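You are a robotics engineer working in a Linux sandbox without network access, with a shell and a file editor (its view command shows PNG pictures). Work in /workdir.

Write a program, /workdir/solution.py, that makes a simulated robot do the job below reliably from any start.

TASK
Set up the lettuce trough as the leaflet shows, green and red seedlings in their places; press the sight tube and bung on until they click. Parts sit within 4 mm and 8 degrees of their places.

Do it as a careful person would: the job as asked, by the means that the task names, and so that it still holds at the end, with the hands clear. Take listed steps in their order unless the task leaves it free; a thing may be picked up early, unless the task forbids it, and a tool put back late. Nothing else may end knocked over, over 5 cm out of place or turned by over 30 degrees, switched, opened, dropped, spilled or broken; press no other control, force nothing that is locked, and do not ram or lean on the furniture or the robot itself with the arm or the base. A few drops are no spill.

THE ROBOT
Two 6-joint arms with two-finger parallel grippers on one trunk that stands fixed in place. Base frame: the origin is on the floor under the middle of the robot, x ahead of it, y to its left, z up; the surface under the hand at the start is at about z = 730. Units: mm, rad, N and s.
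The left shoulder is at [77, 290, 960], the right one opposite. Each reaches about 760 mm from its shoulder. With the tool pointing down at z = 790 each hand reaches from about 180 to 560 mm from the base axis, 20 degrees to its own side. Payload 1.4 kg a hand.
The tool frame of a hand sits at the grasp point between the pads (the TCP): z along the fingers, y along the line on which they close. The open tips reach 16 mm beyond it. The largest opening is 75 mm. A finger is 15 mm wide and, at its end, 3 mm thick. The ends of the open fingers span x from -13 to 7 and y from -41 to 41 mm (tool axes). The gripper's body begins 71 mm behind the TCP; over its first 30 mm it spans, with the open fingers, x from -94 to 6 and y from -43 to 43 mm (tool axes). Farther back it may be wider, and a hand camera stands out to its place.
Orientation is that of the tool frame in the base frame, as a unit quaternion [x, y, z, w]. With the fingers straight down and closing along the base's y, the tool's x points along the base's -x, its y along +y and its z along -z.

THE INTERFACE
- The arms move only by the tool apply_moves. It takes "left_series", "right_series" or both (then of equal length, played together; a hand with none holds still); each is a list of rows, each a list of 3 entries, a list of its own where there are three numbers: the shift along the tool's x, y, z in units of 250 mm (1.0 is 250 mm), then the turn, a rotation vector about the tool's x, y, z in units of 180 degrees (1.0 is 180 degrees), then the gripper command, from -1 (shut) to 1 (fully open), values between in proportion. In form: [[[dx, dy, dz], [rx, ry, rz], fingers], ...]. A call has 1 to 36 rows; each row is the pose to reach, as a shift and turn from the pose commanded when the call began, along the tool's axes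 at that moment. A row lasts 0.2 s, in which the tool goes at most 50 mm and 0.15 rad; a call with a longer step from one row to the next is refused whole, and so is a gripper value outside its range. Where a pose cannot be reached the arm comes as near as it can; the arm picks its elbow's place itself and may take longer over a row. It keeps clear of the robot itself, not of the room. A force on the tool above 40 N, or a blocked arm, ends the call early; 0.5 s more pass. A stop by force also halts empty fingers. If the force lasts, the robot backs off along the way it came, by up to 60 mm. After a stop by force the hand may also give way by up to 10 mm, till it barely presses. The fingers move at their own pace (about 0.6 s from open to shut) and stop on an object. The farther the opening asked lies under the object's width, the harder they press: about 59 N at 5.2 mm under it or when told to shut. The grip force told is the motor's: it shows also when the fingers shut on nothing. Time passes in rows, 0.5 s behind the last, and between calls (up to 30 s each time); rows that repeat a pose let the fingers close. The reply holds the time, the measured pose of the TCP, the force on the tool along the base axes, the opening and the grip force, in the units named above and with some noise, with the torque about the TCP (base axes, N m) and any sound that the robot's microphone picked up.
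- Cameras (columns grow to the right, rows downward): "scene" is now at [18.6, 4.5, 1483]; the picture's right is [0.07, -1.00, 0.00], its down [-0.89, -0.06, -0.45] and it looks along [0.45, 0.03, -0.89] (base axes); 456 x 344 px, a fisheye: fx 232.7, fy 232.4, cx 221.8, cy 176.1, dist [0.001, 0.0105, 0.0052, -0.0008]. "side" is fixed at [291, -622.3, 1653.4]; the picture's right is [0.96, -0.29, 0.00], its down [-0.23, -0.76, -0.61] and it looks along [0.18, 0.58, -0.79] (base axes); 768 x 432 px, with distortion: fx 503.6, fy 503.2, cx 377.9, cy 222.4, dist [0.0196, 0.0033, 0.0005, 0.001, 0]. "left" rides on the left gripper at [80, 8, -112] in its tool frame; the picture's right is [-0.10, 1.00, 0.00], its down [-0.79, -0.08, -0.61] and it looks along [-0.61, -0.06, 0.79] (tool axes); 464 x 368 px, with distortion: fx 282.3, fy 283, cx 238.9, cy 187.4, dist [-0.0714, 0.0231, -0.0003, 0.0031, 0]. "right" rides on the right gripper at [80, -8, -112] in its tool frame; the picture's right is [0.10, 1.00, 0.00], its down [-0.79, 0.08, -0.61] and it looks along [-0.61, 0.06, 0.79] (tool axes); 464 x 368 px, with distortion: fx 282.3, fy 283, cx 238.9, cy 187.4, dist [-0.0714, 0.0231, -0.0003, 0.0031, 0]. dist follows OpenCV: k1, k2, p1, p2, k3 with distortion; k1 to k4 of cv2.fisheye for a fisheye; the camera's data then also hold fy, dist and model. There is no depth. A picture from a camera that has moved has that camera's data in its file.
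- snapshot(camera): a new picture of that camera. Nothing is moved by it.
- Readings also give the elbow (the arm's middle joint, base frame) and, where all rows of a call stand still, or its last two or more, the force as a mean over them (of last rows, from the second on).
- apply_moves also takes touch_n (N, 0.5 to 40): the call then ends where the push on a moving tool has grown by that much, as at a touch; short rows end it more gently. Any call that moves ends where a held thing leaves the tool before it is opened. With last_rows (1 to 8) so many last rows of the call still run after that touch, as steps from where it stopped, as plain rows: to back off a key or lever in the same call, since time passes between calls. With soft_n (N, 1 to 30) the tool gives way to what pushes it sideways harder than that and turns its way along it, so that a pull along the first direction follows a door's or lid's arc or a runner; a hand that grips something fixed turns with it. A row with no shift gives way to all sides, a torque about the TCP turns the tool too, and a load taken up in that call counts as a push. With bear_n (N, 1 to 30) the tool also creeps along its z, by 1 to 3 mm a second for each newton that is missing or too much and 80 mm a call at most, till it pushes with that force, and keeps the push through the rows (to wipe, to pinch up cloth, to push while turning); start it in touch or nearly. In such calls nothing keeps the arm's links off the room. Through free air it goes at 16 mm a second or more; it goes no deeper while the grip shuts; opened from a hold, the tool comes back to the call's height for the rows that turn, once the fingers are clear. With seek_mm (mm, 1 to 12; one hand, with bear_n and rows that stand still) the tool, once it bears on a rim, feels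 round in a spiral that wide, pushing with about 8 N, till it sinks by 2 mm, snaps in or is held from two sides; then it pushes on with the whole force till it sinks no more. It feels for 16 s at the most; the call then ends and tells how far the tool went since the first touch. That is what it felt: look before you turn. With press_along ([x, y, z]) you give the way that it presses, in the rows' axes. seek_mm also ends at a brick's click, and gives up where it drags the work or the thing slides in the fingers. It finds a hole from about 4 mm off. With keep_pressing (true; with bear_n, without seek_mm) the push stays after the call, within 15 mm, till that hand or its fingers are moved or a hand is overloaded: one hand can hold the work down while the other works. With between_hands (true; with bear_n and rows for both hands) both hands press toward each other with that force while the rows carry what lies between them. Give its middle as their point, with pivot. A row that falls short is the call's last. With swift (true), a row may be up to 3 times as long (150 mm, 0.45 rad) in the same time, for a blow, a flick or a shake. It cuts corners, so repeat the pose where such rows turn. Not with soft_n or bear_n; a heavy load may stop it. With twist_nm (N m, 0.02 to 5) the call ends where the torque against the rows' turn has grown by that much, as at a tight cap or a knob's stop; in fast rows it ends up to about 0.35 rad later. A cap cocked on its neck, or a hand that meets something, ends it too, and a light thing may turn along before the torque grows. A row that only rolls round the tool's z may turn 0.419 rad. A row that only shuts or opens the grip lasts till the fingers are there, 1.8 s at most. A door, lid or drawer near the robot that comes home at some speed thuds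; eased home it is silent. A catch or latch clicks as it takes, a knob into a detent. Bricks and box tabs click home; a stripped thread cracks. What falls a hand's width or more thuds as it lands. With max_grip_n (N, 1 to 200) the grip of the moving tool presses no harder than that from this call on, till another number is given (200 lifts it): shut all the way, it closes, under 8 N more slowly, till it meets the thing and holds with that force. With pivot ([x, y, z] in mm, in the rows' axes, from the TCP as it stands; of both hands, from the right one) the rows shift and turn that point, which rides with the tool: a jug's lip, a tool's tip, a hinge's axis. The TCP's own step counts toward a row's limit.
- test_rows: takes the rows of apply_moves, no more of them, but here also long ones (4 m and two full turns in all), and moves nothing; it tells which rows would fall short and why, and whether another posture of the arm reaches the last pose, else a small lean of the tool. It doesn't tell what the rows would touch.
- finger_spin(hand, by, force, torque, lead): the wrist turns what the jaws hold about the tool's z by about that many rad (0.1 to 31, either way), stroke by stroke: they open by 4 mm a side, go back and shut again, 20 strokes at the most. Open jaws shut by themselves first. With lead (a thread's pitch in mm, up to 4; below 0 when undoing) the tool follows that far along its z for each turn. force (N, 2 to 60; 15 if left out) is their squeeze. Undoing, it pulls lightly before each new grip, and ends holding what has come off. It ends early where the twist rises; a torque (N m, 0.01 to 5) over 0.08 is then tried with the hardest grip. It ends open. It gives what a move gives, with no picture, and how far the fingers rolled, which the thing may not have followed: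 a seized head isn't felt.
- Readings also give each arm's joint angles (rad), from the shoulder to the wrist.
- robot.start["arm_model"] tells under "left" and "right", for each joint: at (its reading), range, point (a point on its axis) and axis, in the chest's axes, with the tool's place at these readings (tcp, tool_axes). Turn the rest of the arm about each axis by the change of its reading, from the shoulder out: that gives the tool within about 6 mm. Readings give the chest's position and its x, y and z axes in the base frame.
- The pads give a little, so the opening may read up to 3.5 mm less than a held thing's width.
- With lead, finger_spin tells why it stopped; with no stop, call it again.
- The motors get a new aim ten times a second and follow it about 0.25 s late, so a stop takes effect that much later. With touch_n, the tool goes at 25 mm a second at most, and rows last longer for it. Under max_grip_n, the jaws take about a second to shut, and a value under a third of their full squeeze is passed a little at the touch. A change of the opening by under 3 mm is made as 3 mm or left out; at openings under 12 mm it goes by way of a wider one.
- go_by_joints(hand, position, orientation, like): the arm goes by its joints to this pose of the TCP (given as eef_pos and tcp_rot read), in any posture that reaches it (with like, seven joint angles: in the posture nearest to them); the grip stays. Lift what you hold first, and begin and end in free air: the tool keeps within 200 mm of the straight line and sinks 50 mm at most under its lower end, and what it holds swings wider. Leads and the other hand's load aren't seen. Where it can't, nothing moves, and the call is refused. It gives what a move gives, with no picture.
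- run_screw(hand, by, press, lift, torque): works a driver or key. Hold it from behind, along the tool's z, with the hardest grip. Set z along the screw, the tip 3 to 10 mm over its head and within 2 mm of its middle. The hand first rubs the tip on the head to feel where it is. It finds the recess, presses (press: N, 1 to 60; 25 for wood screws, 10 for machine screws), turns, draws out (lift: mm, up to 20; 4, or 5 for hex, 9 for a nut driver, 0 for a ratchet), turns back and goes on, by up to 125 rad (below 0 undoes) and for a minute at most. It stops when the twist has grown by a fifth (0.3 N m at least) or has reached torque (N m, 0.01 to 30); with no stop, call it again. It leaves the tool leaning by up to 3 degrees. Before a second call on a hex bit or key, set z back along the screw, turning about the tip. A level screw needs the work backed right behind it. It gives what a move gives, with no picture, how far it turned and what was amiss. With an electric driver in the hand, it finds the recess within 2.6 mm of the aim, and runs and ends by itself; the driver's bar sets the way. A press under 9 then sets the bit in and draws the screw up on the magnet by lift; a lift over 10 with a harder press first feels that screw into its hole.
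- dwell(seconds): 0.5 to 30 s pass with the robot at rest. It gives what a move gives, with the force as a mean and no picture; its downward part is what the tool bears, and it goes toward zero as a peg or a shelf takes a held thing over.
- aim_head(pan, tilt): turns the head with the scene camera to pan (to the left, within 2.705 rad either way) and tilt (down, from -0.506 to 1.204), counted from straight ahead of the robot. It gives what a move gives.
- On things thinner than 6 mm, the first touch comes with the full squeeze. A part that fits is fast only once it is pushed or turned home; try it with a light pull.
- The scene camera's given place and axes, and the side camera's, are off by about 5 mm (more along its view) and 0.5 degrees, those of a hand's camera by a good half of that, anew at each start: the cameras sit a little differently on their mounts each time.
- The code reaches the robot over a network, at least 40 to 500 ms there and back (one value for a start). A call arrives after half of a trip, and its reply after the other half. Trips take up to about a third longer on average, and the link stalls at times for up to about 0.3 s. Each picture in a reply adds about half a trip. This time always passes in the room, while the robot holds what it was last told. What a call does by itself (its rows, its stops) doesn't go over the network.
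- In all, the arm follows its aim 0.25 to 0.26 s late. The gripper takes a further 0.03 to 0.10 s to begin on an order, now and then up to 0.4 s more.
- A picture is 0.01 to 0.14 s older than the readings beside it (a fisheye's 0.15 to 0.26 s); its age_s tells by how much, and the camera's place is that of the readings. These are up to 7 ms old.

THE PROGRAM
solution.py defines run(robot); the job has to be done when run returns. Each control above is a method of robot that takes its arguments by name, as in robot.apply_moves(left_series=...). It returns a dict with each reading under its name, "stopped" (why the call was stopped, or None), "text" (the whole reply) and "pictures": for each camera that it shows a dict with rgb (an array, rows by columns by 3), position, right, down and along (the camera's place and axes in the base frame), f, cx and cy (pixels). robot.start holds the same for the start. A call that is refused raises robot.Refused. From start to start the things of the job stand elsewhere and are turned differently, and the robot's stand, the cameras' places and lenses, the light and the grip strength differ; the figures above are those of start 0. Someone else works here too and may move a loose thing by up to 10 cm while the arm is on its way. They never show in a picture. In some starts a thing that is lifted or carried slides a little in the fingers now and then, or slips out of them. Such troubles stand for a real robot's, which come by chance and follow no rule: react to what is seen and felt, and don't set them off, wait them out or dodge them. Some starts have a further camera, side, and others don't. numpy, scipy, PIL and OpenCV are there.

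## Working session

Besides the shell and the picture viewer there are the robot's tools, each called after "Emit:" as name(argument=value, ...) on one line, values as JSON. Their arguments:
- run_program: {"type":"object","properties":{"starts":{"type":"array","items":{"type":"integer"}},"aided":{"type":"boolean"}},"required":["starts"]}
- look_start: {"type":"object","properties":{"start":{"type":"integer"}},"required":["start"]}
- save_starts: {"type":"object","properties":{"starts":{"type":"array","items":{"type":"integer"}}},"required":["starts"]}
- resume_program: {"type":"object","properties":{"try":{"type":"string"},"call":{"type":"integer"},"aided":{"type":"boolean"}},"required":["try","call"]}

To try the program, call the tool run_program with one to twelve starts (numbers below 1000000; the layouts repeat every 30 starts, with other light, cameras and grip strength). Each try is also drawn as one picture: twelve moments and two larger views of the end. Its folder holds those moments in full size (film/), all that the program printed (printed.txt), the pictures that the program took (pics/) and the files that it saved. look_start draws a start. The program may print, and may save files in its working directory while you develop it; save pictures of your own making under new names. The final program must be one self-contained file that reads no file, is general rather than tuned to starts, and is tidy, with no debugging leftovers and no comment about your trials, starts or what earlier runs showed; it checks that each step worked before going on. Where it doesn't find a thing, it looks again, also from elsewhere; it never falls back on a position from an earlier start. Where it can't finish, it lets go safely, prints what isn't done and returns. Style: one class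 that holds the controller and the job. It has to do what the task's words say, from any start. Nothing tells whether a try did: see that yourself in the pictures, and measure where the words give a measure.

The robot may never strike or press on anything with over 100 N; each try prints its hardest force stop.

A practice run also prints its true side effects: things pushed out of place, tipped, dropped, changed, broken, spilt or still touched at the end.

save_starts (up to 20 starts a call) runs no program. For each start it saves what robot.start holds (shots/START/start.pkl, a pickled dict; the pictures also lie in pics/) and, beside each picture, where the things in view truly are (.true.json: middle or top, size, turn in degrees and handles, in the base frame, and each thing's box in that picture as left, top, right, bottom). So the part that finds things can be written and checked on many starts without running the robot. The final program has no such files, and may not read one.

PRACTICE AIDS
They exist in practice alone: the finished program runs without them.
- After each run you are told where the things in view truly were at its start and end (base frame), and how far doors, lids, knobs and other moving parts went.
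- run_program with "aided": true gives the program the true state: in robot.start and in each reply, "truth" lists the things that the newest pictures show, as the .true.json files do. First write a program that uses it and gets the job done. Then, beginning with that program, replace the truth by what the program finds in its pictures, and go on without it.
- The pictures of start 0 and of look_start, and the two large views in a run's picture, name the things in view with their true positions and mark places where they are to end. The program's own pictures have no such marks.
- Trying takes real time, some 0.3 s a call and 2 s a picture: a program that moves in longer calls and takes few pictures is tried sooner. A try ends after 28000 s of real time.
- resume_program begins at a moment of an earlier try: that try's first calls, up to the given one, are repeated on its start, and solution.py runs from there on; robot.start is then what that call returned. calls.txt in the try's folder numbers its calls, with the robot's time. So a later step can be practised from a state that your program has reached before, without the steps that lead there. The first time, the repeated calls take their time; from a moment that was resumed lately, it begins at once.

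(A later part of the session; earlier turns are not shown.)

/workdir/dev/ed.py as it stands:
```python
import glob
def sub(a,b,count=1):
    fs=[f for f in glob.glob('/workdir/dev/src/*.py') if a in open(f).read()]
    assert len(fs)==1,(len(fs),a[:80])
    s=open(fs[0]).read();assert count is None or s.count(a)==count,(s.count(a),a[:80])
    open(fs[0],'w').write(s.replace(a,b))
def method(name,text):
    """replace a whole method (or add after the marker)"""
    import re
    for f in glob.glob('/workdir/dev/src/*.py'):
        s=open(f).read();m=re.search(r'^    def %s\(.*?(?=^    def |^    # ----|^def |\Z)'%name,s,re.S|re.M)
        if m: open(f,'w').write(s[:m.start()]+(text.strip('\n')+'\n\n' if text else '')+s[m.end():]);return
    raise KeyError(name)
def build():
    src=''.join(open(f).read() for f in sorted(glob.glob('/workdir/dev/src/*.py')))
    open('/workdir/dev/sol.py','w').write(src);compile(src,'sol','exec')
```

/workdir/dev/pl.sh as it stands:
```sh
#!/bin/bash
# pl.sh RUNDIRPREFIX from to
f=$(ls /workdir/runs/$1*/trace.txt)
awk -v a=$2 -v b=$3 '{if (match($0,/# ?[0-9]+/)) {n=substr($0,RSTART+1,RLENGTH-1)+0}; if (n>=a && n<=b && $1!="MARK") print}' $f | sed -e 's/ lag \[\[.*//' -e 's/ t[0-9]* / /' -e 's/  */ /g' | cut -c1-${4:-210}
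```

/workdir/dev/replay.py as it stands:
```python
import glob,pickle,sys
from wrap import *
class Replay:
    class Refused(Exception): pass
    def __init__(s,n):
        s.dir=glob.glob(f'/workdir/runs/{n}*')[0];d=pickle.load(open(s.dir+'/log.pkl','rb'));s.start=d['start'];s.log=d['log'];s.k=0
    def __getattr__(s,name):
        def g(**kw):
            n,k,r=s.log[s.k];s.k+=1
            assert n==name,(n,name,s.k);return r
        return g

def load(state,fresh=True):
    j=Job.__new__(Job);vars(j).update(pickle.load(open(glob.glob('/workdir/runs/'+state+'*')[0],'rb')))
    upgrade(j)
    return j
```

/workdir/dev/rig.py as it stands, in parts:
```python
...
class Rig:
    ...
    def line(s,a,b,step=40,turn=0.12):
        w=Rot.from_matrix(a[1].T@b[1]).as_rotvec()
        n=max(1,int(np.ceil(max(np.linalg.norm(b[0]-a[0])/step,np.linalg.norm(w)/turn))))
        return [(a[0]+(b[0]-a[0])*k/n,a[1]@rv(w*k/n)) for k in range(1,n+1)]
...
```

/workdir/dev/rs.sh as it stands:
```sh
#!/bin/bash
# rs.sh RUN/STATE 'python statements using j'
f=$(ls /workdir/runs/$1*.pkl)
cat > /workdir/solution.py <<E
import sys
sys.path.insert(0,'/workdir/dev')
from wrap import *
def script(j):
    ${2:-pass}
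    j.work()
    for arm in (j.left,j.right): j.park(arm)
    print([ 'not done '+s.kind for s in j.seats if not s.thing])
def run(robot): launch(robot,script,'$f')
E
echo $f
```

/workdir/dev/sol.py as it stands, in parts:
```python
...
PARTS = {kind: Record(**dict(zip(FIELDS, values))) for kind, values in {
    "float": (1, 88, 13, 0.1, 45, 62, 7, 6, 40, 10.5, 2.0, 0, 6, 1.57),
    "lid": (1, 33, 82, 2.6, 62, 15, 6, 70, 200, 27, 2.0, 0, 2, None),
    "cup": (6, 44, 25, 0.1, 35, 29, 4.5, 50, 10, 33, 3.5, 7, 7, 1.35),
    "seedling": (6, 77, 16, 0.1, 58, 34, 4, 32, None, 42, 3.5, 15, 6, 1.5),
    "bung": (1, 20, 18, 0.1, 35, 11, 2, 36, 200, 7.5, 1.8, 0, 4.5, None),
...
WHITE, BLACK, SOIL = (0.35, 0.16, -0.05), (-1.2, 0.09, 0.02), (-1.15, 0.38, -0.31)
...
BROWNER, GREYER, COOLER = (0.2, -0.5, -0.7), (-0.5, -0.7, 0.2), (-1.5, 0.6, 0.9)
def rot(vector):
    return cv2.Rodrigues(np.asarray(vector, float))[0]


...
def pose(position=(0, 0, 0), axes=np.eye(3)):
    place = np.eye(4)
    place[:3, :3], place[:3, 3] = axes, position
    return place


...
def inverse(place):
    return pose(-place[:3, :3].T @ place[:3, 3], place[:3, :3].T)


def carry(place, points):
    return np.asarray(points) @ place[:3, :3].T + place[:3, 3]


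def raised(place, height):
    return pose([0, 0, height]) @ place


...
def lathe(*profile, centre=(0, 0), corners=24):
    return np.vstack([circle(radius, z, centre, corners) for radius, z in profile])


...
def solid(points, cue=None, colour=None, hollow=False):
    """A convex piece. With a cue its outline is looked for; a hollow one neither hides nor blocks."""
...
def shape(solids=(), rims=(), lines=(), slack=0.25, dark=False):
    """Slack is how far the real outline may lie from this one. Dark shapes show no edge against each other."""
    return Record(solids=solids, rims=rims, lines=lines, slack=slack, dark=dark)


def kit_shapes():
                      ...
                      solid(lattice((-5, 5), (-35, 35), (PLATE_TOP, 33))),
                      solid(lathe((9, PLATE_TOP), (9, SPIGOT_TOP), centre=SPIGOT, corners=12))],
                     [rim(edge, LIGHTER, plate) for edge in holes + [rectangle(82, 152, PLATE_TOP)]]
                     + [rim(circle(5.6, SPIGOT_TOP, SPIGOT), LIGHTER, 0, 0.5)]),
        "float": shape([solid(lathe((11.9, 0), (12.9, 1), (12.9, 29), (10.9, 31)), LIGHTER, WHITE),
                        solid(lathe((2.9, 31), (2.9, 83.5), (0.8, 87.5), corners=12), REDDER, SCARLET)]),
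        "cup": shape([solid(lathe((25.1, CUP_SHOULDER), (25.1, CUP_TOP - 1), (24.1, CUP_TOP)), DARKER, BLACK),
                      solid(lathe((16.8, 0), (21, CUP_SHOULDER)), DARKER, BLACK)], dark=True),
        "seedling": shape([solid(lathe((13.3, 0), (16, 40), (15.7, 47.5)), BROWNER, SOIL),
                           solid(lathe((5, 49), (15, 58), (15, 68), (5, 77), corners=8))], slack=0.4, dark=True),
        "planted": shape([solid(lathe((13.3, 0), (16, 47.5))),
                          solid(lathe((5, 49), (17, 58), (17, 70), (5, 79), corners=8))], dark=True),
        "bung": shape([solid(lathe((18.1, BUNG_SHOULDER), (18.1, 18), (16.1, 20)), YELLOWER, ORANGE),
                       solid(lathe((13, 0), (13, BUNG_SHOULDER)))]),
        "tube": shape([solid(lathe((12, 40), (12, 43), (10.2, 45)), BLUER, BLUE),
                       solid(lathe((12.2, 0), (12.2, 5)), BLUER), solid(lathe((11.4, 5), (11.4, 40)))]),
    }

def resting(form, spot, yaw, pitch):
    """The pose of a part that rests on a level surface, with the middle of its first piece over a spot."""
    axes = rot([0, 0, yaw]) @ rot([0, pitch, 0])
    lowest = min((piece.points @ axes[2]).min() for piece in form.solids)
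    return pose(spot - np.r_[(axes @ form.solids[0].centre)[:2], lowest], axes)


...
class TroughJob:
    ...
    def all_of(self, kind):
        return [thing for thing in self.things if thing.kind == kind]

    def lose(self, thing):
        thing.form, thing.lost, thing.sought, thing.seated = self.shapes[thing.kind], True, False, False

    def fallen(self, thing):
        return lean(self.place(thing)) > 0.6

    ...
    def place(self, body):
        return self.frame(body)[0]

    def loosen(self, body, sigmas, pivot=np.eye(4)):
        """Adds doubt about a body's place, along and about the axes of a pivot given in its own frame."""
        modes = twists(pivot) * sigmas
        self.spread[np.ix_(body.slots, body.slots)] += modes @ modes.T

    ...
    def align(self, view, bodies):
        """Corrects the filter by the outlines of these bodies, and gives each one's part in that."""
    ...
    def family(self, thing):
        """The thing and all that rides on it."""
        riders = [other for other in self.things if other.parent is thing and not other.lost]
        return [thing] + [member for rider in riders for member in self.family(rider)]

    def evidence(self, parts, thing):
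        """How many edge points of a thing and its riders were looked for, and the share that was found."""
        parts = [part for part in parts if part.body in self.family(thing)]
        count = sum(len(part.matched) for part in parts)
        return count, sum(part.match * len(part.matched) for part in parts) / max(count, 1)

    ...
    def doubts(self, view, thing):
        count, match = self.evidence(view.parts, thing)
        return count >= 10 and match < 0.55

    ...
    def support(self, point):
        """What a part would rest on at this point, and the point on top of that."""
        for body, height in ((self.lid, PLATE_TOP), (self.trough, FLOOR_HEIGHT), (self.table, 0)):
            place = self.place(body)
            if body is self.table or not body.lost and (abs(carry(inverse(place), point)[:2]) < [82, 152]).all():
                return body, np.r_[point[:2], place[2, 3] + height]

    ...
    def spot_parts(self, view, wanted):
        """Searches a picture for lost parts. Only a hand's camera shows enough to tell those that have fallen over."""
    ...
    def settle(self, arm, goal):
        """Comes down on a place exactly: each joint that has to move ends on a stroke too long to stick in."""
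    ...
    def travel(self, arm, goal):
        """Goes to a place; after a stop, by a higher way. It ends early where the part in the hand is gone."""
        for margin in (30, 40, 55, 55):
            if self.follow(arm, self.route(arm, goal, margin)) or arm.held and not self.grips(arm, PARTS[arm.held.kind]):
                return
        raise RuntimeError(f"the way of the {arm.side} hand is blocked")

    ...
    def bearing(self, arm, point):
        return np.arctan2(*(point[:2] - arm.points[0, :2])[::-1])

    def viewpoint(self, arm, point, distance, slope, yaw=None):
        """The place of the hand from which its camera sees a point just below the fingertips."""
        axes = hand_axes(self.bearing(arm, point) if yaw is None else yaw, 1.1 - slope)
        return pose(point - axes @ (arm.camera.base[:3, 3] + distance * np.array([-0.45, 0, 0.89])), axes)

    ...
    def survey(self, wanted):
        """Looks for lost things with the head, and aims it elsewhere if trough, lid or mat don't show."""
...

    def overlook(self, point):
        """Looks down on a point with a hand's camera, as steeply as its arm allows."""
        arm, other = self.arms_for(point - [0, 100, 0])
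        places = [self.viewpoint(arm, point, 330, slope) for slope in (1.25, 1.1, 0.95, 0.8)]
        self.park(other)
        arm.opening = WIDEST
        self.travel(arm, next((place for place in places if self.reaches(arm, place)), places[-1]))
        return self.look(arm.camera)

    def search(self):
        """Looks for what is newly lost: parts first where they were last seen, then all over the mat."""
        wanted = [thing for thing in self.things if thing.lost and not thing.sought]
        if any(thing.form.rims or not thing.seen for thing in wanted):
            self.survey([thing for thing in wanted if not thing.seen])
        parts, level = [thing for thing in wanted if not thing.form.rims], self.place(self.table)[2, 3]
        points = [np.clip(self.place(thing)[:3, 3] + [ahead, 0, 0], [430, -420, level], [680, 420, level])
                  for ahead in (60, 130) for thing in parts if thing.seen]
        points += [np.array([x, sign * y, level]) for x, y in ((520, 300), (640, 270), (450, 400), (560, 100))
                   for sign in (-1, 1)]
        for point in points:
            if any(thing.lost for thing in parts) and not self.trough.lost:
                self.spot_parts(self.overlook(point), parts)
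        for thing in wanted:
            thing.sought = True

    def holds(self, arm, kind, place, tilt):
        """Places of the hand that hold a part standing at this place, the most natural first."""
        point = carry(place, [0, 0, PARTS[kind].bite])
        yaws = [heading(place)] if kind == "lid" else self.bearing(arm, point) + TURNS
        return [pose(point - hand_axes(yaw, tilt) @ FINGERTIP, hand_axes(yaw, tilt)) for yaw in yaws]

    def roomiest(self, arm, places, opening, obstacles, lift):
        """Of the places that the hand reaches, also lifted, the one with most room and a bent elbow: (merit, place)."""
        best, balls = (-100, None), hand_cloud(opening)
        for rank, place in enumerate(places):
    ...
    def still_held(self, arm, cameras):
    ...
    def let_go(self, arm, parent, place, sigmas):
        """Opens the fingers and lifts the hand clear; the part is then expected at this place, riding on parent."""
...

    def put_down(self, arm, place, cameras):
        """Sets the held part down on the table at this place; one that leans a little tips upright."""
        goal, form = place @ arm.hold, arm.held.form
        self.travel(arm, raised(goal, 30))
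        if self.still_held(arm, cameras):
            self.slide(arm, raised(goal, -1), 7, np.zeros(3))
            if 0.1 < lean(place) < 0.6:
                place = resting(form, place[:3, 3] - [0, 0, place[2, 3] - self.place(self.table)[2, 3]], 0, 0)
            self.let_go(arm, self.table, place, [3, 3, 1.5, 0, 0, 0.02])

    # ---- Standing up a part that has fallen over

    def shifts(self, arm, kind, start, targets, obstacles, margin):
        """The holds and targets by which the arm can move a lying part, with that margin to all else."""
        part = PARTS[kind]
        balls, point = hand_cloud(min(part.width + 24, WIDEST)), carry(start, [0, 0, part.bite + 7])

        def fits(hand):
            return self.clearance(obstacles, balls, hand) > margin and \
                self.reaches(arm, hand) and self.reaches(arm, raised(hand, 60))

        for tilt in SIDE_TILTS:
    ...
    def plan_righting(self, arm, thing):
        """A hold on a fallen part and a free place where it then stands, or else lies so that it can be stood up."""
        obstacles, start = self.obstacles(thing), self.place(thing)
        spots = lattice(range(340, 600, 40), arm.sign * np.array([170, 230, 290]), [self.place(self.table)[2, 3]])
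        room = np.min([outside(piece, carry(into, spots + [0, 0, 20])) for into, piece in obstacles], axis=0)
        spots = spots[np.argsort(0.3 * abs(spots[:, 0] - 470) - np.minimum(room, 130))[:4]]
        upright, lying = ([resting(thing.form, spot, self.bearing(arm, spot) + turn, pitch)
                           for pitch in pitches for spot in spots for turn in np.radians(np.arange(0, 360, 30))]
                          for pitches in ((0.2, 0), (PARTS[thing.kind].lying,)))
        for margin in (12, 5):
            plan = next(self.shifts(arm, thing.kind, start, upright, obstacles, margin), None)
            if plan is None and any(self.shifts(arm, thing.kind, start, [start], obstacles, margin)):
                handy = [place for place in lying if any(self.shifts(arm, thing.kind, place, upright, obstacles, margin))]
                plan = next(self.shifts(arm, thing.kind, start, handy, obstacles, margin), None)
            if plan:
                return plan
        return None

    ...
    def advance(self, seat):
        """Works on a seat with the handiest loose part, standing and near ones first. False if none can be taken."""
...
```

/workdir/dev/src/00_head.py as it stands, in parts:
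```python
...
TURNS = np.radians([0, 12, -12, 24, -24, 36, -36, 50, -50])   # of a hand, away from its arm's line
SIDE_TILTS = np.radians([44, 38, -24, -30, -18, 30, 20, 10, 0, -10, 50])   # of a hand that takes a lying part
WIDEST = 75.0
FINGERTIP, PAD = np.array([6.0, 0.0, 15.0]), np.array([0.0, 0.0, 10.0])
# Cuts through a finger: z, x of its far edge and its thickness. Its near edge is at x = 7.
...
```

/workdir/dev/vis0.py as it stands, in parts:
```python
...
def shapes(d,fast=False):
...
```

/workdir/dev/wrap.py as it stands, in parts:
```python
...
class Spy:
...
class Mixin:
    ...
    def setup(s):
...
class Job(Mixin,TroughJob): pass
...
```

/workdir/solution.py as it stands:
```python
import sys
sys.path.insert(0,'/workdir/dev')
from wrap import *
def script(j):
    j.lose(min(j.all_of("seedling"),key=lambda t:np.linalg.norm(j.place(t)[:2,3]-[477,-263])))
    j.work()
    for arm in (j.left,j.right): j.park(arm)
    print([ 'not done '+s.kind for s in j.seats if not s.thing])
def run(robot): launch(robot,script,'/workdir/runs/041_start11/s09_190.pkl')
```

View /tmp/a.png

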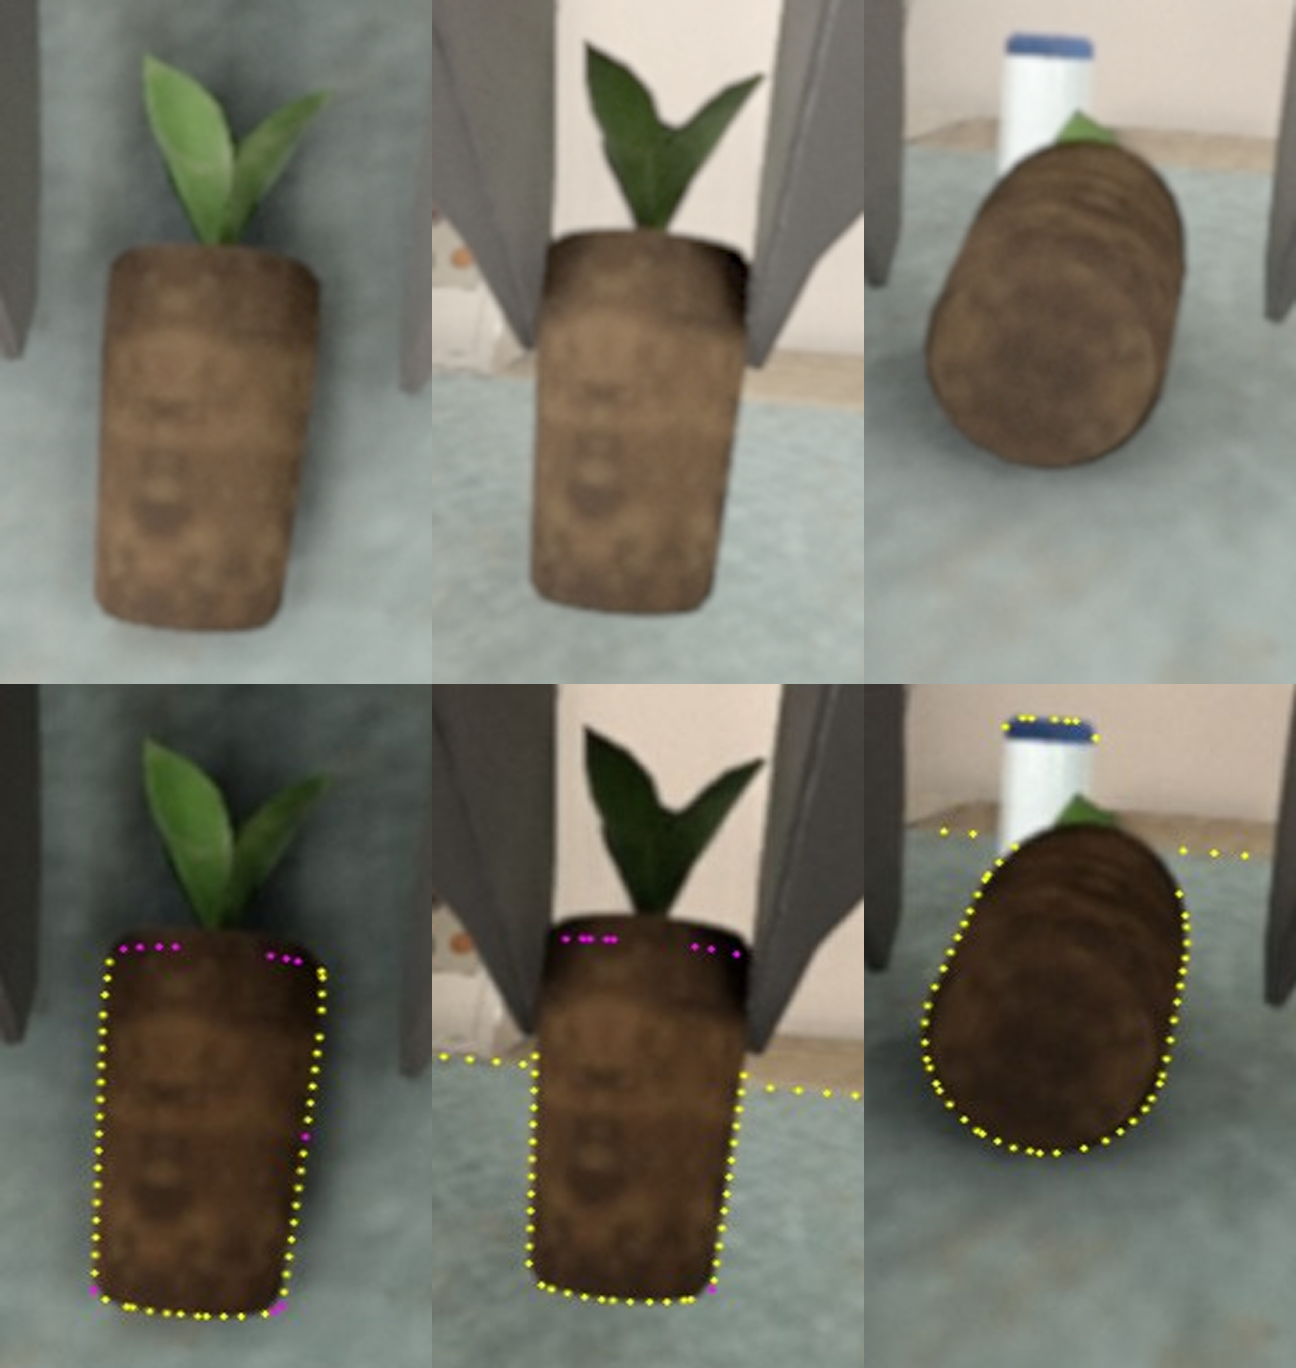

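```bash
cd /workdir/dev; ls ../runs/044*/*.pkl | xargs -n1 basename | tr '\n' ' '; cat > t_plug.py <<'EOF'
from replay import *
import io,contextlib
os.makedirs('/tmp/rp',exist_ok=True);os.chdir('/tmp/rp')
def trial(prof,state,first,last):
    j=load(state);R=Replay('044');R.k=j.calls-190;spy=Spy(R,[]);spy.n=j.calls;j.robot=spy;j.setup()
    form=shape([solid(lathe(*prof),BROWNER,SOIL),solid(lathe((4,53),(14,62),(14,70),(5,77),corners=8))],slack=0.4,dark=True)
    j.shapes['seedling']=form
    for t in j.all_of('seedling'):
        if not t.seated: t.form=form
    res=[]
    ol=Job.look
    def look(cam):
        v=ol(j,cam)
        for p in v.parts:
            if p.body is j.focus: res.append((spy.n,len(p.matched),round(float(p.match),2),round(float(np.sqrt(np.mean(np.minimum(p.misses**2,2)))),2)))
        if spy.n>=last: raise StopIteration
        return v
    j.look=look;j.store=lambda *a:None
    b=io.StringIO()
    with contextlib.redirect_stdout(b):
        try: j.advance([s for s in j.seats if not s.thing][0])
        except Exception as e: pass
    return res,[l.split('err')[-1][:20] for l in b.getvalue().split('\n') if 'err' in l]
for prof in ([(13.3,0),(16,40),(15.7,47.5)],[(11.8,0),(13.4,1.5),(16,48),(14,50)],[(11.8,0),(13.4,1.5),(16,49),(14,51)],[(11.8,0),(13.4,1.5),(16,50),(14,52)],[(11.5,0),(13.2,2),(16,42),(16,49),(13.5,51.5)],[(11.5,0),(13,1.5),(16,42),(16,50),(14,52)]):
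    print(prof)
    for st,a,b in (('044_start11/s13_279',280,289),('044_start11/s10_207',208,217),('044_start11/s13_296',297,306)):
        r,e=trial(prof,st,a,b);print('  ',r,'\n     ',*e)
EOF
python3 t_plug.py
```

```text
log.pkl s09_192.pkl s10_207.pkl s11_224.pkl s11_230.pkl s12_245.pkl s13_260.pkl s13_273.pkl s13_279.pkl s13_292.pkl s13_296.pkl s13_309.pkl s13_311.pkl s13_324.pkl s13_326.pkl s13_336.pkl s13_349.pkl s13_362.pkl [(13.3, 0), (16, 40), (15.7, 47.5)]
   [(281, 45, 0.8, 0.68), (283, 64, 0.77, 0.66), (287, 48, 0.73, 0.77), (289, 49, 0.76, 0.72)] 
       [-0.5  0.9  1.4] le  [-0.7  0.9  1.5] le  [-1.4  0.8  0.4] le  [ 0.6  0.3 -0.6] le
   [(209, 31, 1.0, 0.28), (215, 37, 1.0, 0.63), (217, 31, 1.0, 0.52)] 
       [0.3 0.3 0.5] lean   [0.3 0.3 0.5] lean   [0.9 0.1 1.3] lean   [0.5 0.1 1.7] lean 
   [(298, 31, 1.0, 0.2), (300, 48, 1.0, 0.19), (304, 31, 1.0, 0.37), (306, 31, 1.0, 0.29)] 
       [ 1.5  1.  -0.4] le  [ 1.5  1.  -0.5] le  [2.6 0.6 0.1] lean   [ 0.3  2.2 -1.1] le
[(11.8, 0), (13.4, 1.5), (16, 48), (14, 50)]
   [(281, 46, 0.93, 0.57), (283, 65, 0.95, 0.53), (287, 46, 0.85, 0.69), (289, 46, 0.8, 0.73)] 
       [-0.4  0.9  1.5] le  [-0.6  0.9  2.1] le  [-1.4  0.7  2.9] le  [-2.5  0.   0.4] le
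   [(209, 32, 1.0, 0.55), (211, 4, 1.0, 0.14), (215, 36, 0.92, 0.64), (217, 28, 0.96, 0.58)] 
       [0.3 0.3 0.5] lean   [0.3 0.3 0.5] lean   [ 0.7  0.2 -0. ] le  [0.3 0.1 0.2] lean 
   [(298, 30, 1.0, 0.51), (300, 47, 1.0, 0.47), (304, 30, 1.0, 0.4), (306, 31, 1.0, 0.3)] 
       [ 1.4  1.  -0.7] le  [ 1.4  1.  -0.9] le  [ 2.3  0.6 -0.4] le  [-0.1  1.6 -1.6] le
[(11.8, 0), (13.4, 1.5), (16, 49), (14, 51)]
   [(281, 46, 0.93, 0.65), (283, 61, 0.87, 0.77), (287, 44, 1.0, 0.39), (289, 44, 1.0, 0.36)] 
       [-0.5  0.8  1.2] le  [-0.6  0.7  1.1] le  [-1.4  0.6  0.9] le  [-0.3  0.1 -0.6] le
   [(209, 31, 0.77, 0.81), (211, 11, 0.91, 0.47), (215, 34, 1.0, 0.48), (217, 29, 1.0, 0.4)] 
       [0.3 0.3 0.5] lean   [0.3 0.3 0.5] lean   [ 1.2  0.2 -1.1] le  [ 0.7  0.6 -1.1] le
   [(298, 29, 1.0, 0.58), (300, 48, 1.0, 0.53), (304, 31, 1.0, 0.36), (306, 31, 1.0, 0.3)] 
       [ 1.4  1.1 -0.7] le  [ 1.4  1.  -0.9] le  [ 2.2  0.6 -0.5] le  [-0.1  1.5 -1.7] le
[(11.8, 0), (13.4, 1.5), (16, 50), (14, 52)]
   [(281, 45, 0.84, 0.73), (283, 62, 0.9, 0.67), (287, 45, 0.98, 0.47), (289, 45, 1.0, 0.36)] 
       [-0.4  0.8  1.4] le  [-0.6  0.8  1.9] le  [-1.5  0.5 -0.3] le  [ 1.4  0.3 -1.2] le
   [(209, 34, 0.74, 0.87), (211, 13, 0.77, 0.64), (215, 33, 1.0, 0.34), (217, 26, 1.0, 0.27)] 
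       [0.3 0.3 0.5] lean   [0.3 0.3 0.5] lean   [ 1.6  0.3 -2.2] le  [ 1.   1.  -2.3] le
   [(298, 30, 0.97, 0.71), (300, 49, 1.0, 0.6), (304, 32, 1.0, 0.41), (306, 30, 1.0, 0.33)] 
       [ 1.4  1.1 -0.3] le  [ 1.5  1.1 -0.8] le  [ 2.2  0.6 -0.5] le  [-0.2  1.5 -1.7] le
[(11.5, 0), (13.2, 2), (16, 42), (16, 49), (13.5, 51.5)]
   [(281, 45, 0.87, 0.6), (283, 60, 0.93, 0.61), (287, 43, 1.0, 0.26), (289, 43, 1.0, 0.22)] 
       [-0.5  0.8  1.2] le  [-0.8  0.7  1.1] le  [-1.6  0.4  0.2] le  [ 0.5  0.2 -1.1] le
   [(209, 30, 0.9, 0.65), (211, 10, 1.0, 0.35), (215, 35, 1.0, 0.41), (217, 29, 1.0, 0.36)] 
       [0.2 0.3 0.5] lean   [0.2 0.3 0.5] lean   [ 1.   0.1 -1.2] le  [ 0.9  0.8 -1.2] le
   [(298, 30, 1.0, 0.42), (300, 47, 1.0, 0.5), (304, 28, 1.0, 0.22), (306, 28, 1.0, 0.18)] 
       [ 1.3  1.  -1. ] le  [ 1.1  1.  -1. ] le  [ 1.4  0.5 -0.6] le  [-0.6  0.4 -1.6] le
[(11.5, 0), (13, 1.5), (16, 42), (16, 50), (14, 52)]
   [(281, 44, 0.84, 0.69), (283, 62, 0.85, 0.69), (287, 43, 1.0, 0.49), (289, 43, 1.0, 0.37)] 
       [-0.4  0.8  1.4] le  [-0.7  0.8  1.6] le  [-1.7  0.3 -0.8] le  [ 1.9  0.4 -1.6] le
   [(209, 30, 0.87, 0.75), (211, 13, 0.77, 0.54), (215, 33, 1.0, 0.31), (217, 26, 1.0, 0.22)] 
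       [0.3 0.3 0.5] lean   [0.2 0.3 0.5] lean   [ 1.4  0.1 -2. ] le  [ 1.2  1.2 -2.3] le
   [(298, 29, 1.0, 0.59), (300, 49, 1.0, 0.63), (304, 31, 1.0, 0.29), (306, 31, 1.0, 0.19)] 
       [ 1.3  1.  -1.1] le  [ 1.1  0.9 -1.1] le  [ 0.9  0.4 -0.6] le  [-1.  -0.2 -1.6] le
```

```bash
cd /workdir/dev; python3 - <<'EOF'
s=open('t_plug.py').read()
a=s.index('for prof in (');b=s.index(':\n    print(prof)')
s=s[:a]+'for prof in ([(12.5,0),(13.4,1.5),(16,43),(16,48.5),(13.5,51)],[(13,0),(16,43),(16,48.5),(13.5,51)],[(12.4,0),(13.2,1.5),(16,42),(16,48),(13,51)],[(12.8,0),(16,42),(15.8,48),(13,50.5)])'+s[b:]
open('t_plug.py','w').write(s)
EOF
python3 t_plug.py
```

```text
[(12.5, 0), (13.4, 1.5), (16, 43), (16, 48.5), (13.5, 51)]
   [(281, 46, 0.91, 0.59), (283, 61, 0.95, 0.58), (287, 43, 1.0, 0.43), (289, 43, 1.0, 0.41)] 
       [-0.5  0.8  1.2] le  [-0.6  0.8  1.2] le  [-1.3  0.7  1.2] le  [-0.6  0.1 -0.3] le
   [(209, 32, 0.97, 0.53), (211, 10, 0.9, 0.47), (215, 35, 1.0, 0.49), (217, 29, 1.0, 0.44)] 
       [0.3 0.3 0.5] lean   [0.3 0.3 0.5] lean   [ 1.6  0.1 -0.9] le  [ 1.1  1.1 -0.9] le
   [(298, 31, 1.0, 0.34), (300, 49, 1.0, 0.38), (304, 31, 1.0, 0.4), (306, 30, 1.0, 0.27)] 
       [ 1.5  1.  -0.9] le  [ 1.5  1.  -1. ] le  [ 2.4  0.6 -0.5] le  [-0.   1.8 -1.7] le
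[(13, 0), (16, 43), (16, 48.5), (13.5, 51)]
   [(281, 47, 0.89, 0.7), (283, 62, 0.9, 0.82), (287, 45, 0.96, 0.38), (289, 45, 0.96, 0.37)] 
       [-0.4  0.9  1.2] le  [-0.6  0.9  1. ] le  [-1.4  0.8  0.2] le  [ 0.6  0.2 -0.6] le
   [(209, 30, 0.93, 0.61), (211, 10, 0.8, 0.54), (215, 35, 1.0, 0.36), (217, 28, 1.0, 0.23)] 
       [0.3 0.3 0.5] lean   [0.2 0.3 0.5] lean   [ 2.1  0.1 -1.2] le  [ 1.3  1.3 -1.1] le
   [(298, 30, 1.0, 0.47), (300, 48, 1.0, 0.44), (304, 30, 1.0, 0.29), (306, 30, 1.0, 0.19)] 
       [ 1.3  1.  -0.9] le  [ 1.2  1.  -0.9] le  [ 1.6  0.5 -0.3] le  [-0.5  0.7 -1.4] le
[(12.4, 0), (13.2, 1.5), (16, 42), (16, 48), (13, 51)]
   [(281, 46, 0.91, 0.57), (283, 62, 0.94, 0.58), (287, 45, 1.0, 0.31), (289, 45, 1.0, 0.29)] 
       [-0.5  0.8  1.2] le  [-0.7  0.8  1.4] le  [-1.3  0.7  1.3] le  [-0.7  0.1 -0.2] le
   [(209, 32, 1.0, 0.45), (211, 6, 1.0, 0.8), (215, 34, 1.0, 0.35), (217, 28, 1.0, 0.31)] 
       [0.3 0.3 0.5] lean   [0.2 0.3 0.5] lean   [ 1.6  0.2 -0.6] le  [ 1.   0.9 -0.5] le
   [(298, 31, 1.0, 0.34), (300, 46, 1.0, 0.45), (304, 30, 1.0, 0.34), (306, 30, 1.0, 0.2)] 
       [ 1.3  1.  -0.8] le  [ 1.2  1.  -0.9] le  [ 1.7  0.5 -0.4] le  [-0.5  0.7 -1.5] le
[(12.8, 0), (16, 42), (15.8, 48), (13, 50.5)]
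   [(281, 46, 0.93, 0.59), (283, 62, 0.94, 0.72), (287, 45, 0.98, 0.35), (289, 46, 0.98, 0.34)] 
       [-0.5  0.9  1.2] le  [-0.7  0.9  1.4] le  [-1.4  0.9  1.7] le  [-1.   0.1  0. ] le
   [(209, 31, 1.0, 0.52), (215, 36, 1.0, 0.34), (217, 29, 1.0, 0.25)] 
       [0.2 0.3 0.5] lean   [0.2 0.3 0.5] lean   [ 1.8  0.2 -0.5] le  [ 0.8  0.8 -0.1] le
   [(298, 29, 0.86, 0.65), (300, 49, 0.82, 0.77), (304, 30, 1.0, 0.28), (306, 32, 1.0, 0.22)] 
       [ 1.3  1.  -0.6] le  [ 1.2  0.9 -0.6] le  [ 0.9  0.3 -0.1] le  [-0.8 -0.1 -1.1] le
```

```bash
cd /workdir/dev; cat > e1.py <<'EOF'
import sys;sys.path.insert(0,'/workdir/dev')
from ed import *
sub('''solid(lathe((13.3, 0), (16, 40), (15.7, 47.5)), BROWNER, SOIL),
                           solid(lathe((5, 49), (15, 58), (15, 68), (5, 77), corners=8))]''','''solid(lathe((12.4, 0), (13.2, 1.5), (16, 42), (16, 48), (13, 51)), BROWNER, SOIL),
                           solid(lathe((5, 52), (15, 59), (15, 68), (5, 77), corners=8))]''')
method('refit','''
    def unsettle(self, thing):
        """Adds doubt about a thing's place, in the ways in which it is free to move."""
        if thing.parent.side:
            self.loosen(thing, [3, 0.5, 3, 0.02, 0.15, 0.03], inverse(thing.base))
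        elif self.fallen(thing):
            level = inverse(self.place(thing)) @ pose(carry(self.place(thing), thing.form.solids[0].centre))
            uneven = 1 if thing.parent is self.table else 4
            self.loosen(thing, [5, 5, uneven, 0.02 * uneven, 0.02 * uneven, 0.12], level)
        elif thing.parent is self.table:
            self.loosen(thing, [6, 6, 0, 0, 0, 0.03 if thing.form.rims else 0])
        else:
            self.loosen(thing, [3, 3, 3, 0.02, 0.02, 0.02])

    def refit(self, view, thing, needed):
        """Looks for a thing near where it should be; keeps the result only if that share of its outline fits."""
        saved = self.state.copy(), self.spread.copy()
        self.unsettle(thing)
        parts = self.align(view, self.family(thing))
        count, match = self.evidence(parts, thing)
        if count < 8 or match < needed:
            self.state, self.spread = saved
            return False
        view.parts = [part for part in view.parts if part.body not in self.family(thing)] + parts
        return True
''')
method('put_down','''
    def put_down(self, arm, place, cameras):
        """Sets the held part down on the table at this place."""
        thing, goal = arm.held, place @ arm.hold
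        self.travel(arm, raised(goal, 30))
        if self.still_held(arm, cameras):
            self.settle(arm, raised(goal, 1))
            self.let_go(arm, self.table, place, [0] * 6)
            self.unsettle(thing)

    # ---- Standing up a part that has fallen over
''')
sub('''    # ---- Standing up a part that has fallen over

    # ---- Standing up a part that has fallen over
''','''    # ---- Standing up a part that has fallen over
''')
sub('''        upright, lying = ([resting(thing.form, spot, self.bearing(arm, spot) + turn, pitch)
                           for pitch in pitches for spot in spots for turn in np.radians(np.arange(0, 360, 30))]
                          for pitches in ((0.2, 0), (PARTS[thing.kind].lying,)))
''','''        upright, lying = ([resting(thing.form, spot, self.bearing(arm, spot) + turn, pitch)
                           for spot in spots for turn in np.radians(np.arange(0, 360, 30))]
                          for pitch in (0, PARTS[thing.kind].lying))
''')
sub('[44, 38, -24, -30, -18, 30, 20, 10, 0, -10, 50]','[44, 48, 38, -32, -28, -36, -24, 30, 20, 10, 0, -10, -17]')
sub('''    def overlook(self, point):
        """Looks down on a point with a hand's camera, as steeply as its arm allows."""''','''    def overlook(self, point, turn):
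        """Looks down on a point with a hand's camera, as steeply as its arm allows and turned off the arm's line."""''')
sub('''        places = [self.viewpoint(arm, point, 330, slope) for slope in (1.25, 1.1, 0.95, 0.8)]''',
'''        yaw = self.bearing(arm, point) + turn
        point = np.clip(point + rot([0, 0, yaw]) @ [50, 0, 0], [430, -420, 0], [680, 420, np.inf])
        places = [self.viewpoint(arm, point, 330, slope, yaw) for slope in (1.25, 1.1, 0.95, 0.8)]''')
method('search','''
    def search(self):
        """Looks for what is newly lost: for parts where they were last seen, then all over the mat.

        What one view of a hand's camera finds is checked from another side.
        """
        wanted = [thing for thing in self.things if thing.lost and not thing.sought]
        if any(thing.form.rims or not thing.seen for thing in wanted):
            self.survey([thing for thing in wanted if not thing.seen])
        parts, fresh = [thing for thing in wanted if thing.lost and not thing.form.rims], []
        points = [self.place(thing)[:3, 3] + [ahead, 0, 0] for ahead in (10, 70) for thing in parts if thing.seen]
        points += [np.array([x, sign * y, 0]) for x, y in SEARCH_POINTS for sign in (-1, 1)]
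        for turn in [0.45, -0.45] * 8:
            if self.trough.lost or not (fresh or points and any(thing.lost for thing in parts)):
                break
            view = self.overlook(self.support(self.place(fresh[0])[:3, 3] if fresh else points.pop(0))[1], turn)
            for thing in fresh:
                if self.doubts(view, thing):
                    self.lose(thing)
            missing = [thing for thing in parts if thing.lost]
            self.spot_parts(view, missing)
            fresh = [thing for thing in missing if not thing.lost]
        for thing in wanted:
            thing.sought = True
''')
sub('''WIDEST = 75.0
''','''SEARCH_POINTS = [(470, 300), (590, 270), (400, 400), (510, 100)]   # on either side, they cover a hand's reach
WIDEST = 75.0
''')
build()
EOF
python3 e1.py; grep -n "Standing up" src/*; ./rs.sh 041_start11/s09_190 'j.lose(min(j.all_of("seedling"),key=lambda t:np.linalg.norm(j.place(t)[:2,3]-[477,-263])))'
```

```text
src/50_job.py:241:    # ---- Standing up a part that has fallen over
/workdir/runs/041_start11/s09_190.pkl
```

Emit:
resume_program(try="041_start11", call=190, aided=true)

```text
start 11: the program ran to its end; ended at 992 s after 205 calls; force stops 0; side effects: none; picture: runs/045_start11/film.png
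truly, at the start (base frame, mm): lettuce trough middle [476.0, 36.0, 773.0], turned -92.0 degrees; level float middle [627.0, -204.0, 783.0], turned -92.0 degrees; trough lid middle [650.0, 31.0, 755.0], turned -92.0 degrees; net cup middle [460.0, 271.0, 761.0], turned -92.0 degrees; green lettuce seedling middle [445.0, -274.0, 777.0], turned -92.0 degrees; net cup middle [462.0, 346.0, 761.0], turned -92.0 degrees; red lettuce seedling middle [447.0, -199.0, 777.0], turned -42.0 degrees; net cup middle [464.0, 421.0, 761.0], turned -92.0 degrees; green lettuce seedling middle [525.0, -276.0, 777.0], turned 8.0 degrees; net cup middle [540.0, 269.0, 761.0], turned -92.0 degrees; red lettuce seedling middle [443.0, -349.0, 777.0], turned 58.0 degrees; net cup middle [542.0, 344.0, 761.0], turned -92.0 degrees; green lettuce seedling middle [523.0, -351.0, 777.0], turned 108.0 degrees; net cup middle [544.0, 419.0, 761.0], turned -92.0 degrees; red lettuce seedling middle [527.0, -201.0, 777.0], turned 158.0 degrees; sight tube middle [625.0, -279.0, 762.0], turned -92.0 degrees
truly, at the end (base frame, mm): lettuce trough middle [474.0, 36.0, 773.0], turned -91.0 degrees; level float middle [503.0, -82.0, 787.0], turned -75.0 degrees; trough lid middle [474.0, 37.0, 816.0], turned -91.0 degrees; net cup middle [516.0, -12.0, 798.0], turned -143.0 degrees; green lettuce seedling middle [251.0, -231.0, 746.0], turned 4.0 degrees; net cup middle [518.0, 68.0, 798.0], turned -149.0 degrees; red lettuce seedling middle [518.0, 143.0, 818.0], turned -14.0 degrees; net cup middle [428.0, -9.0, 798.0], turned -148.0 degrees; green lettuce seedling middle [433.0, 146.0, 818.0], turned 53.0 degrees; net cup middle [519.0, 144.0, 798.0], turned -138.0 degrees; red lettuce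 seedling middle [518.0, -11.0, 818.0], turned 97.0 degrees; net cup middle [431.0, 67.0, 798.0], turned -152.0 degrees; green lettuce seedling middle [517.0, 67.0, 818.0], turned 153.0 degrees; net cup middle [431.0, 146.0, 798.0], turned -129.0 degrees; red lettuce seedling middle [430.0, 68.0, 818.0], turned -169.0 degrees; sight tube middle [625.0, -279.0, 762.0], turned -92.0 degrees
['not done seedling', 'not done bung', 'not done tube']
 SUM lid 1.0/0 float1 1.2/0 cup6 1.8/0 red3 2.2/0 green3 292.7/86 tube1 243.6/0
 real 541 sim 991 calls 395
```

```bash
cd /workdir/dev; ./pl.sh 045 190 400 170 | grep -vE "misfit|settle|leaves" | awk 'NR<12 || /adopt|RIGHT|LOST|TEXT|FAILED/ || f {print} /STEP 13/ {f=1}' | head -90
```

```text
#191 travel right [ 470.7 -271.8 919.5] off [-1.3 1.9 2.2] w 75.0
#192 look right jump [0.4 0. 0.1] 0.4 mat75:0.71 fing48:0.81 fing66:1.00 seed17:0.71 
#192 adopt seedling [ 465. -271.3 751.6] lean 86 head 12 True (26, np.float64(0.7307692307692307)) {'red': np.float64(0.012756059475959163), 'green': np.float64(0.4075751
#193 travel right [ 450.6 -256.8 919.7] off [ 0.4 0.1 -1.6] w 75.0
#194 look right jump [ 0.8 0.2 -0.3] 0.3 trou29:0.76 mat68:0.76 seed8:0.00 fing53:0.91 fing57:0.91 | seedling true [ 14.4 -307.8 37. ] tilt 40 err [ 9.3 -1.3 -21. ] lean 
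#194 ==== STEP 9 seedling green [ 44. 30. -21.]
#194 PLAN seedling [ 529.8 -272.9 738.2] yaw 3 tilt 35 room 21 real 11
#195 travel right [ 526.1 -273.1 846. ] off [0.8 0.1 0.7] w 56.0
#196 look right jump [-0.1 0.1 -0.1] 0.2 seed15:0.60 seed8:0.00 | seedling true [ 58.4 -311. 39. ] tilt 4 err [-7.8 -0.3 -0.5] lean 0.0
#198 look right jump [ 0.6 -0.3 0. ] 0.1 seed27:0.48 seed44:0.66 | seedling true [ 58.4 -311. 39. ] tilt 4 err [-7.9 -0.3 -0.5] lean 0.0
#198 ==== END 9 FAILED
#200 adopt seedling [ 523.9 -276.6 751.5] lean 86 head 20 True (17, np.float64(0.7058823529411765)) {'red': np.float64(0.001086195018191205), 'green': np.float64(0.665601
#202 adopt seedling [ 582.5 -284.4 751.5] lean 86 head 165 False
#204 adopt seedling [ 527. -278.4 751.5] lean 86 head 32 True (21, np.float64(0.7142857142857143)) {'red': np.float64(3.3021311840729686e-05), 'green': np.float64(0.76405
#206 adopt seedling [ 586.5 -286.4 751.5] lean 86 head 165 False
#208 adopt seedling [ 528.4 -281.2 751.5] lean 86 head 30 False
#214 adopt seedling [ 530.9 -283.1 751.5] lean 86 head 45 False
#214 adopt seedling [ 565.1 -248.9 751.5] lean 86 head -135 False
#214 adopt seedling [ 526.4 -279.2 751.5] lean 86 head 30 False
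#214 adopt seedling [ 525.5 -274.4 751.5] lean 86 head 15 False
#214 adopt seedling [ 532.9 -281.1 751.5] lean 86 head 45 False
#220 adopt seedling [ 526.3 -277.6 751.4] lean 86 head 30 True (12, np.float64(1.0)) {'red': np.float64(0.00011993244693812037), 'green': np.float64(0.7447681911650093)}
#222 adopt seedling [ 525.5 -269.6 751.5] lean 86 head -15 False
#222 adopt seedling [ 536.4 -262.8 751.5] lean 86 head -30 False
#222 adopt seedling [ 582.5 -284.4 751.5] lean 86 head 165 False
#222 adopt seedling [ 583.6 -291.2 751.5] lean 86 head 150 False
#228 adopt seedling [ 527.4 -264.1 751.4] lean 86 head -35 True (11, np.float64(0.9090909090909091)) {'red': np.float64(0.006249017794607131), 'green': np.float64(0.72457
#230 look right jump [ 0.3 -1.3 -0.2] 0.2 seed21:0.10 fing53:0.94 fing66:1.00 seed32:0.62 LOST seedling 
#230 adopt seedling [ 520. -277. 751.3] lean 86 head 18 True (17, np.float64(0.8235294117647058)) {'red': np.float64(0.00020226877856174916), 'green': np.float64(0.793817
#232 adopt seedling [ 521.7 -269.4 751.2] lean 86 head -10 True (12, np.float64(0.75)) {'red': np.float64(3.163768016537937e-05), 'green': np.float64(0.8336456235660888)}
 # 240 TEXT ['stopped in row 2 (right hand): the held thing left the tool; the commanded pose is now the measured one']
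#249 RIGHT seedling [ 466.9 -274. 754.6] head 19 pick [ 498.9 -262.8 771.3] yaw 19 tilt 38 put [ 378.5 -222.6 763.1] yaw 102 tilt 30 lean 86 took 3.0
 # 258 TEXT ['stopped in row 29 (right hand): the held thing left the tool; the commanded pose is now the measured one']
#259 look right jump [ 0.6 -1.2 -0.7] 0.4 seed30:0.07 mat20:0.00 LOST seedling 
#259 ==== END 10 FAILED
#265 adopt seedling [513. 39. 809.3] lean 0 head -0 False
#268 adopt seedling [513.2 -66.4 822.5] lean 86 head -120 False
#268 adopt seedling [529.1 -76.9 822.5] lean 86 head -135 False
#286 adopt seedling [ 366.8 -603.6 751.8] lean 86 head 60 False
#286 adopt seedling [ 364.9 -601.1 751.8] lean 86 head 45 False
#286 adopt seedling [ 362.4 -595.2 751.8] lean 86 head 30 False
#286 RIGHT seedling [ 524.2 -267.3 753.2] head -9 pick [ 562.8 -273.6 766. ] yaw -9 tilt 10 put [ 377.7 -219.5 764.5] yaw 102 tilt 10 lean 86 took 3.1
#289 ==== END 10 FAILED
#291 adopt seedling [ 537.3 -270.8 738.7] lean 0 head -0 True (20, np.float64(1.0)) {'red': np.float64(0.0026552726553642435), 'green': np.float64(0.6310357187712101)}
 # 299 TEXT ['stopped in row 2 (right hand): the held thing left the tool; the commanded pose is now the measured one']
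#338 ==== END 13 FAILED no plan
#339 travel right [ 399.6 -245.1 928.3] off [-0.9 1.3 2. ] w 75.0
#340 look right jump [ 0.2 0.1 -0.4] 0.2 trou33:0.79 fing57:0.91 fing66:1.00 | seedling true [-44.6 31.2 79. ] tilt 0 err [ 0.4 0.4 -0.4] lean 0.1
#341 travel right [ 441.4 -242.9 920. ] off [1.3 1.1 0.5] w 75.0
#342 look right jump [ 0.1 0.2 -0.2] 0.0 trou31:0.48 fing62:0.94 fing66:0.89 | seedling true [-44.6 31.2 79. ] tilt 0 err [ 0.4 0.4 -0.4] lean 0.1
#343 travel right [ 449.5 -300.9 920. ] off [-0.3 0.3 0.9] w 75.0
#344 look right jump [ 0. 0.1 -0.5] 0.1 lid28:0.73 fing51:0.96 fing66:1.00 | seedling true [-44.6 31.2 79. ] tilt 0 err [ 0.4 0.4 -0.4] lean 0.1
#344 adopt seedling [513. 39. 809.6] lean 0 head -0 False
#345 travel right [ 260. -450. 978.6] off [-2. 0.4 3.1] w 75.0
#346 travel left [449.7 301.5 919.2] off [ 3.1 1.2 -0.6] w 74.9
#347 look left jump [ 0.1 -0.1 -0.4] 0.1 trou57:0.33 cup6:0.67 cup4:0.75 fing65:1.00 fing38:0.87 | seedling true [-44.6 31.2 79. ] tilt 0 err [ 0.3 0.4 -0.4] lean 0.1
#348 travel left [260. 450. 978.6] off [-1.3 -1. 3.1] w 74.9
#349 travel right [ 546.6 -284.8 907.7] off [-2.5 1. 4.8] w 75.0
#350 look right jump [-0.5 0.8 -0.5] 0.1 lid39:0.77 fing62:1.00 fing66:1.00 | seedling true [-44.6 31.2 79. ] tilt 0 err [ 0.4 0.4 -0.4] lean 0.1
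#351 travel right [ 260. -450. 978.7] off [ 1.4 -0.8 3.6] w 75.0
#352 travel left [546.9 285.4 906.9] off [1.8 1.6 1.9] w 74.9
#353 look left jump [-0.7 0.4 -1.8] 0.5 trou33:0.18 fing65:0.89 fing66:1.00 | seedling true [-44.6 31.2 79. ] tilt 0 err [ 0.4 0.4 -0.4] lean 0.1
#354 travel left [260. 450. 978.7] off [0.5 0.3 2.1] w 74.9
#355 travel right [ 407.6 -390.5 928.3] off [-1.6 -0.3 1.4] w 75.0
#356 look right jump [ 0.4 -0.1 -0.1] 0.1 fing62:1.00 fing66:0.94 | seedling true [-44.6 31.2 79. ] tilt 0 err [ 0.4 0.4 -0.4] lean 0.1
#357 travel right [ 260. -450. 978.7] off [ 2.5 -1. 3.1] w 75.0
#358 travel left [407.5 391.2 927.5] off [-1.1 -0. 0.6] w 74.9
#359 look left jump [0.3 0.4 0. ] 0.3 fing65:0.98 fing54:0.83 trou23:0.48 | seedling true [-44.6 31.2 79. ] tilt 0 err [ 0.4 0.4 -0.4] lean 0.1
#360 travel left [260. 450. 978.7] off [ 0.9 -1.6 1.3] w 74.9
#361 travel right [ 459. -147.7 962.7] off [ 0.3 -1. 1. ] w 75.0
#362 look right jump [ 0.2 -0.4 -0.2] 0.1 trou31:0.74 tube6:0.67 fing39:1.00 fing66:0.70 | seedling true [-44.6 31.2 79. ] tilt 0 err [ 0.4 0.4 -0.4] lean 0.1
#363 travel right [ 260. -450. 978.7] off [-0.4 0.4 2.9] w 75.0
#364 travel left [475.1 129.6 978. ] off [-0.9 -1.1 -0.7] w 74.9
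#365 look left jump [0.4 1.2 0.2] 0.2 tube8:0.75 fing65:0.97 fing66:0.94 | seedling true [-44.6 31.2 79. ] tilt 0 err [ 0.4 0.4 -0.4] lean 0.1
#365 ==== STEP 13 seedling green [-44. -48. -21.]
#365 ==== END 13 FAILED no plan
#366 travel left [260. 450. 978.8] off [0.4 0.6 3.6] w 74.9
#367 travel right [ 399.6 -245.1 928.4] off [-1. 0.1 0.5] w 75.0
#368 look right jump [ 0.1 0. -0.5] 0.3 trou32:0.75 fing57:0.93 fing66:1.00 | seedling true [-44.6 31.2 79. ] tilt 0 err [ 0.3 0.4 -0.4] lean 0.1
#369 travel right [ 441.4 -242.9 920.2] off [2.7 0.2 0.9] w 75.0
#370 look right jump [ 0.1 0.1 -0. ] 0.1 trou31:0.58 fing62:0.94 fing66:0.95 | seedling true [-44.6 31.2 79. ] tilt 0 err [ 0.4 0.4 -0.4] lean 0.1
#371 travel right [ 449.5 -300.9 920.2] off [-0.6 0.1 0.6] w 75.0
#372 look right jump [-0.3 -0.2 -0.5] 0.1 trou17:0.76 lid28:0.73 fing51:0.92 fing66:1.00 | seedling true [-44.6 31.2 79. ] tilt 0 err [ 0.3 0.4 -0.4] lean 0.1
#372 adopt seedling [513. 39. 809.8] lean 0 head -0 False
#373 travel right [ 260. -450. 978.8] off [-2.8 0.6 3.8] w 75.0
#374 travel left [449.7 301.5 919.4] off [ 0.9 0.1 -0.2] w 74.9
#375 look left jump [ 0.4 0.3 -0.2] 0.0 trou58:0.33 fing65:0.98 fing42:0.88 | seedling true [-44.6 31.2 79. ] tilt 0 err [ 0.3 0.4 -0.4] lean 0.1
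#375 adopt seedling [433. 181. 809.8] lean 0 head -0 False
#376 travel left [260. 450. 978.8] off [-1.7 -1. 2.2] w 74.9
#377 travel right [ 546.6 -284.8 907.9] off [-3.9 2.3 5.1] w 75.0
```

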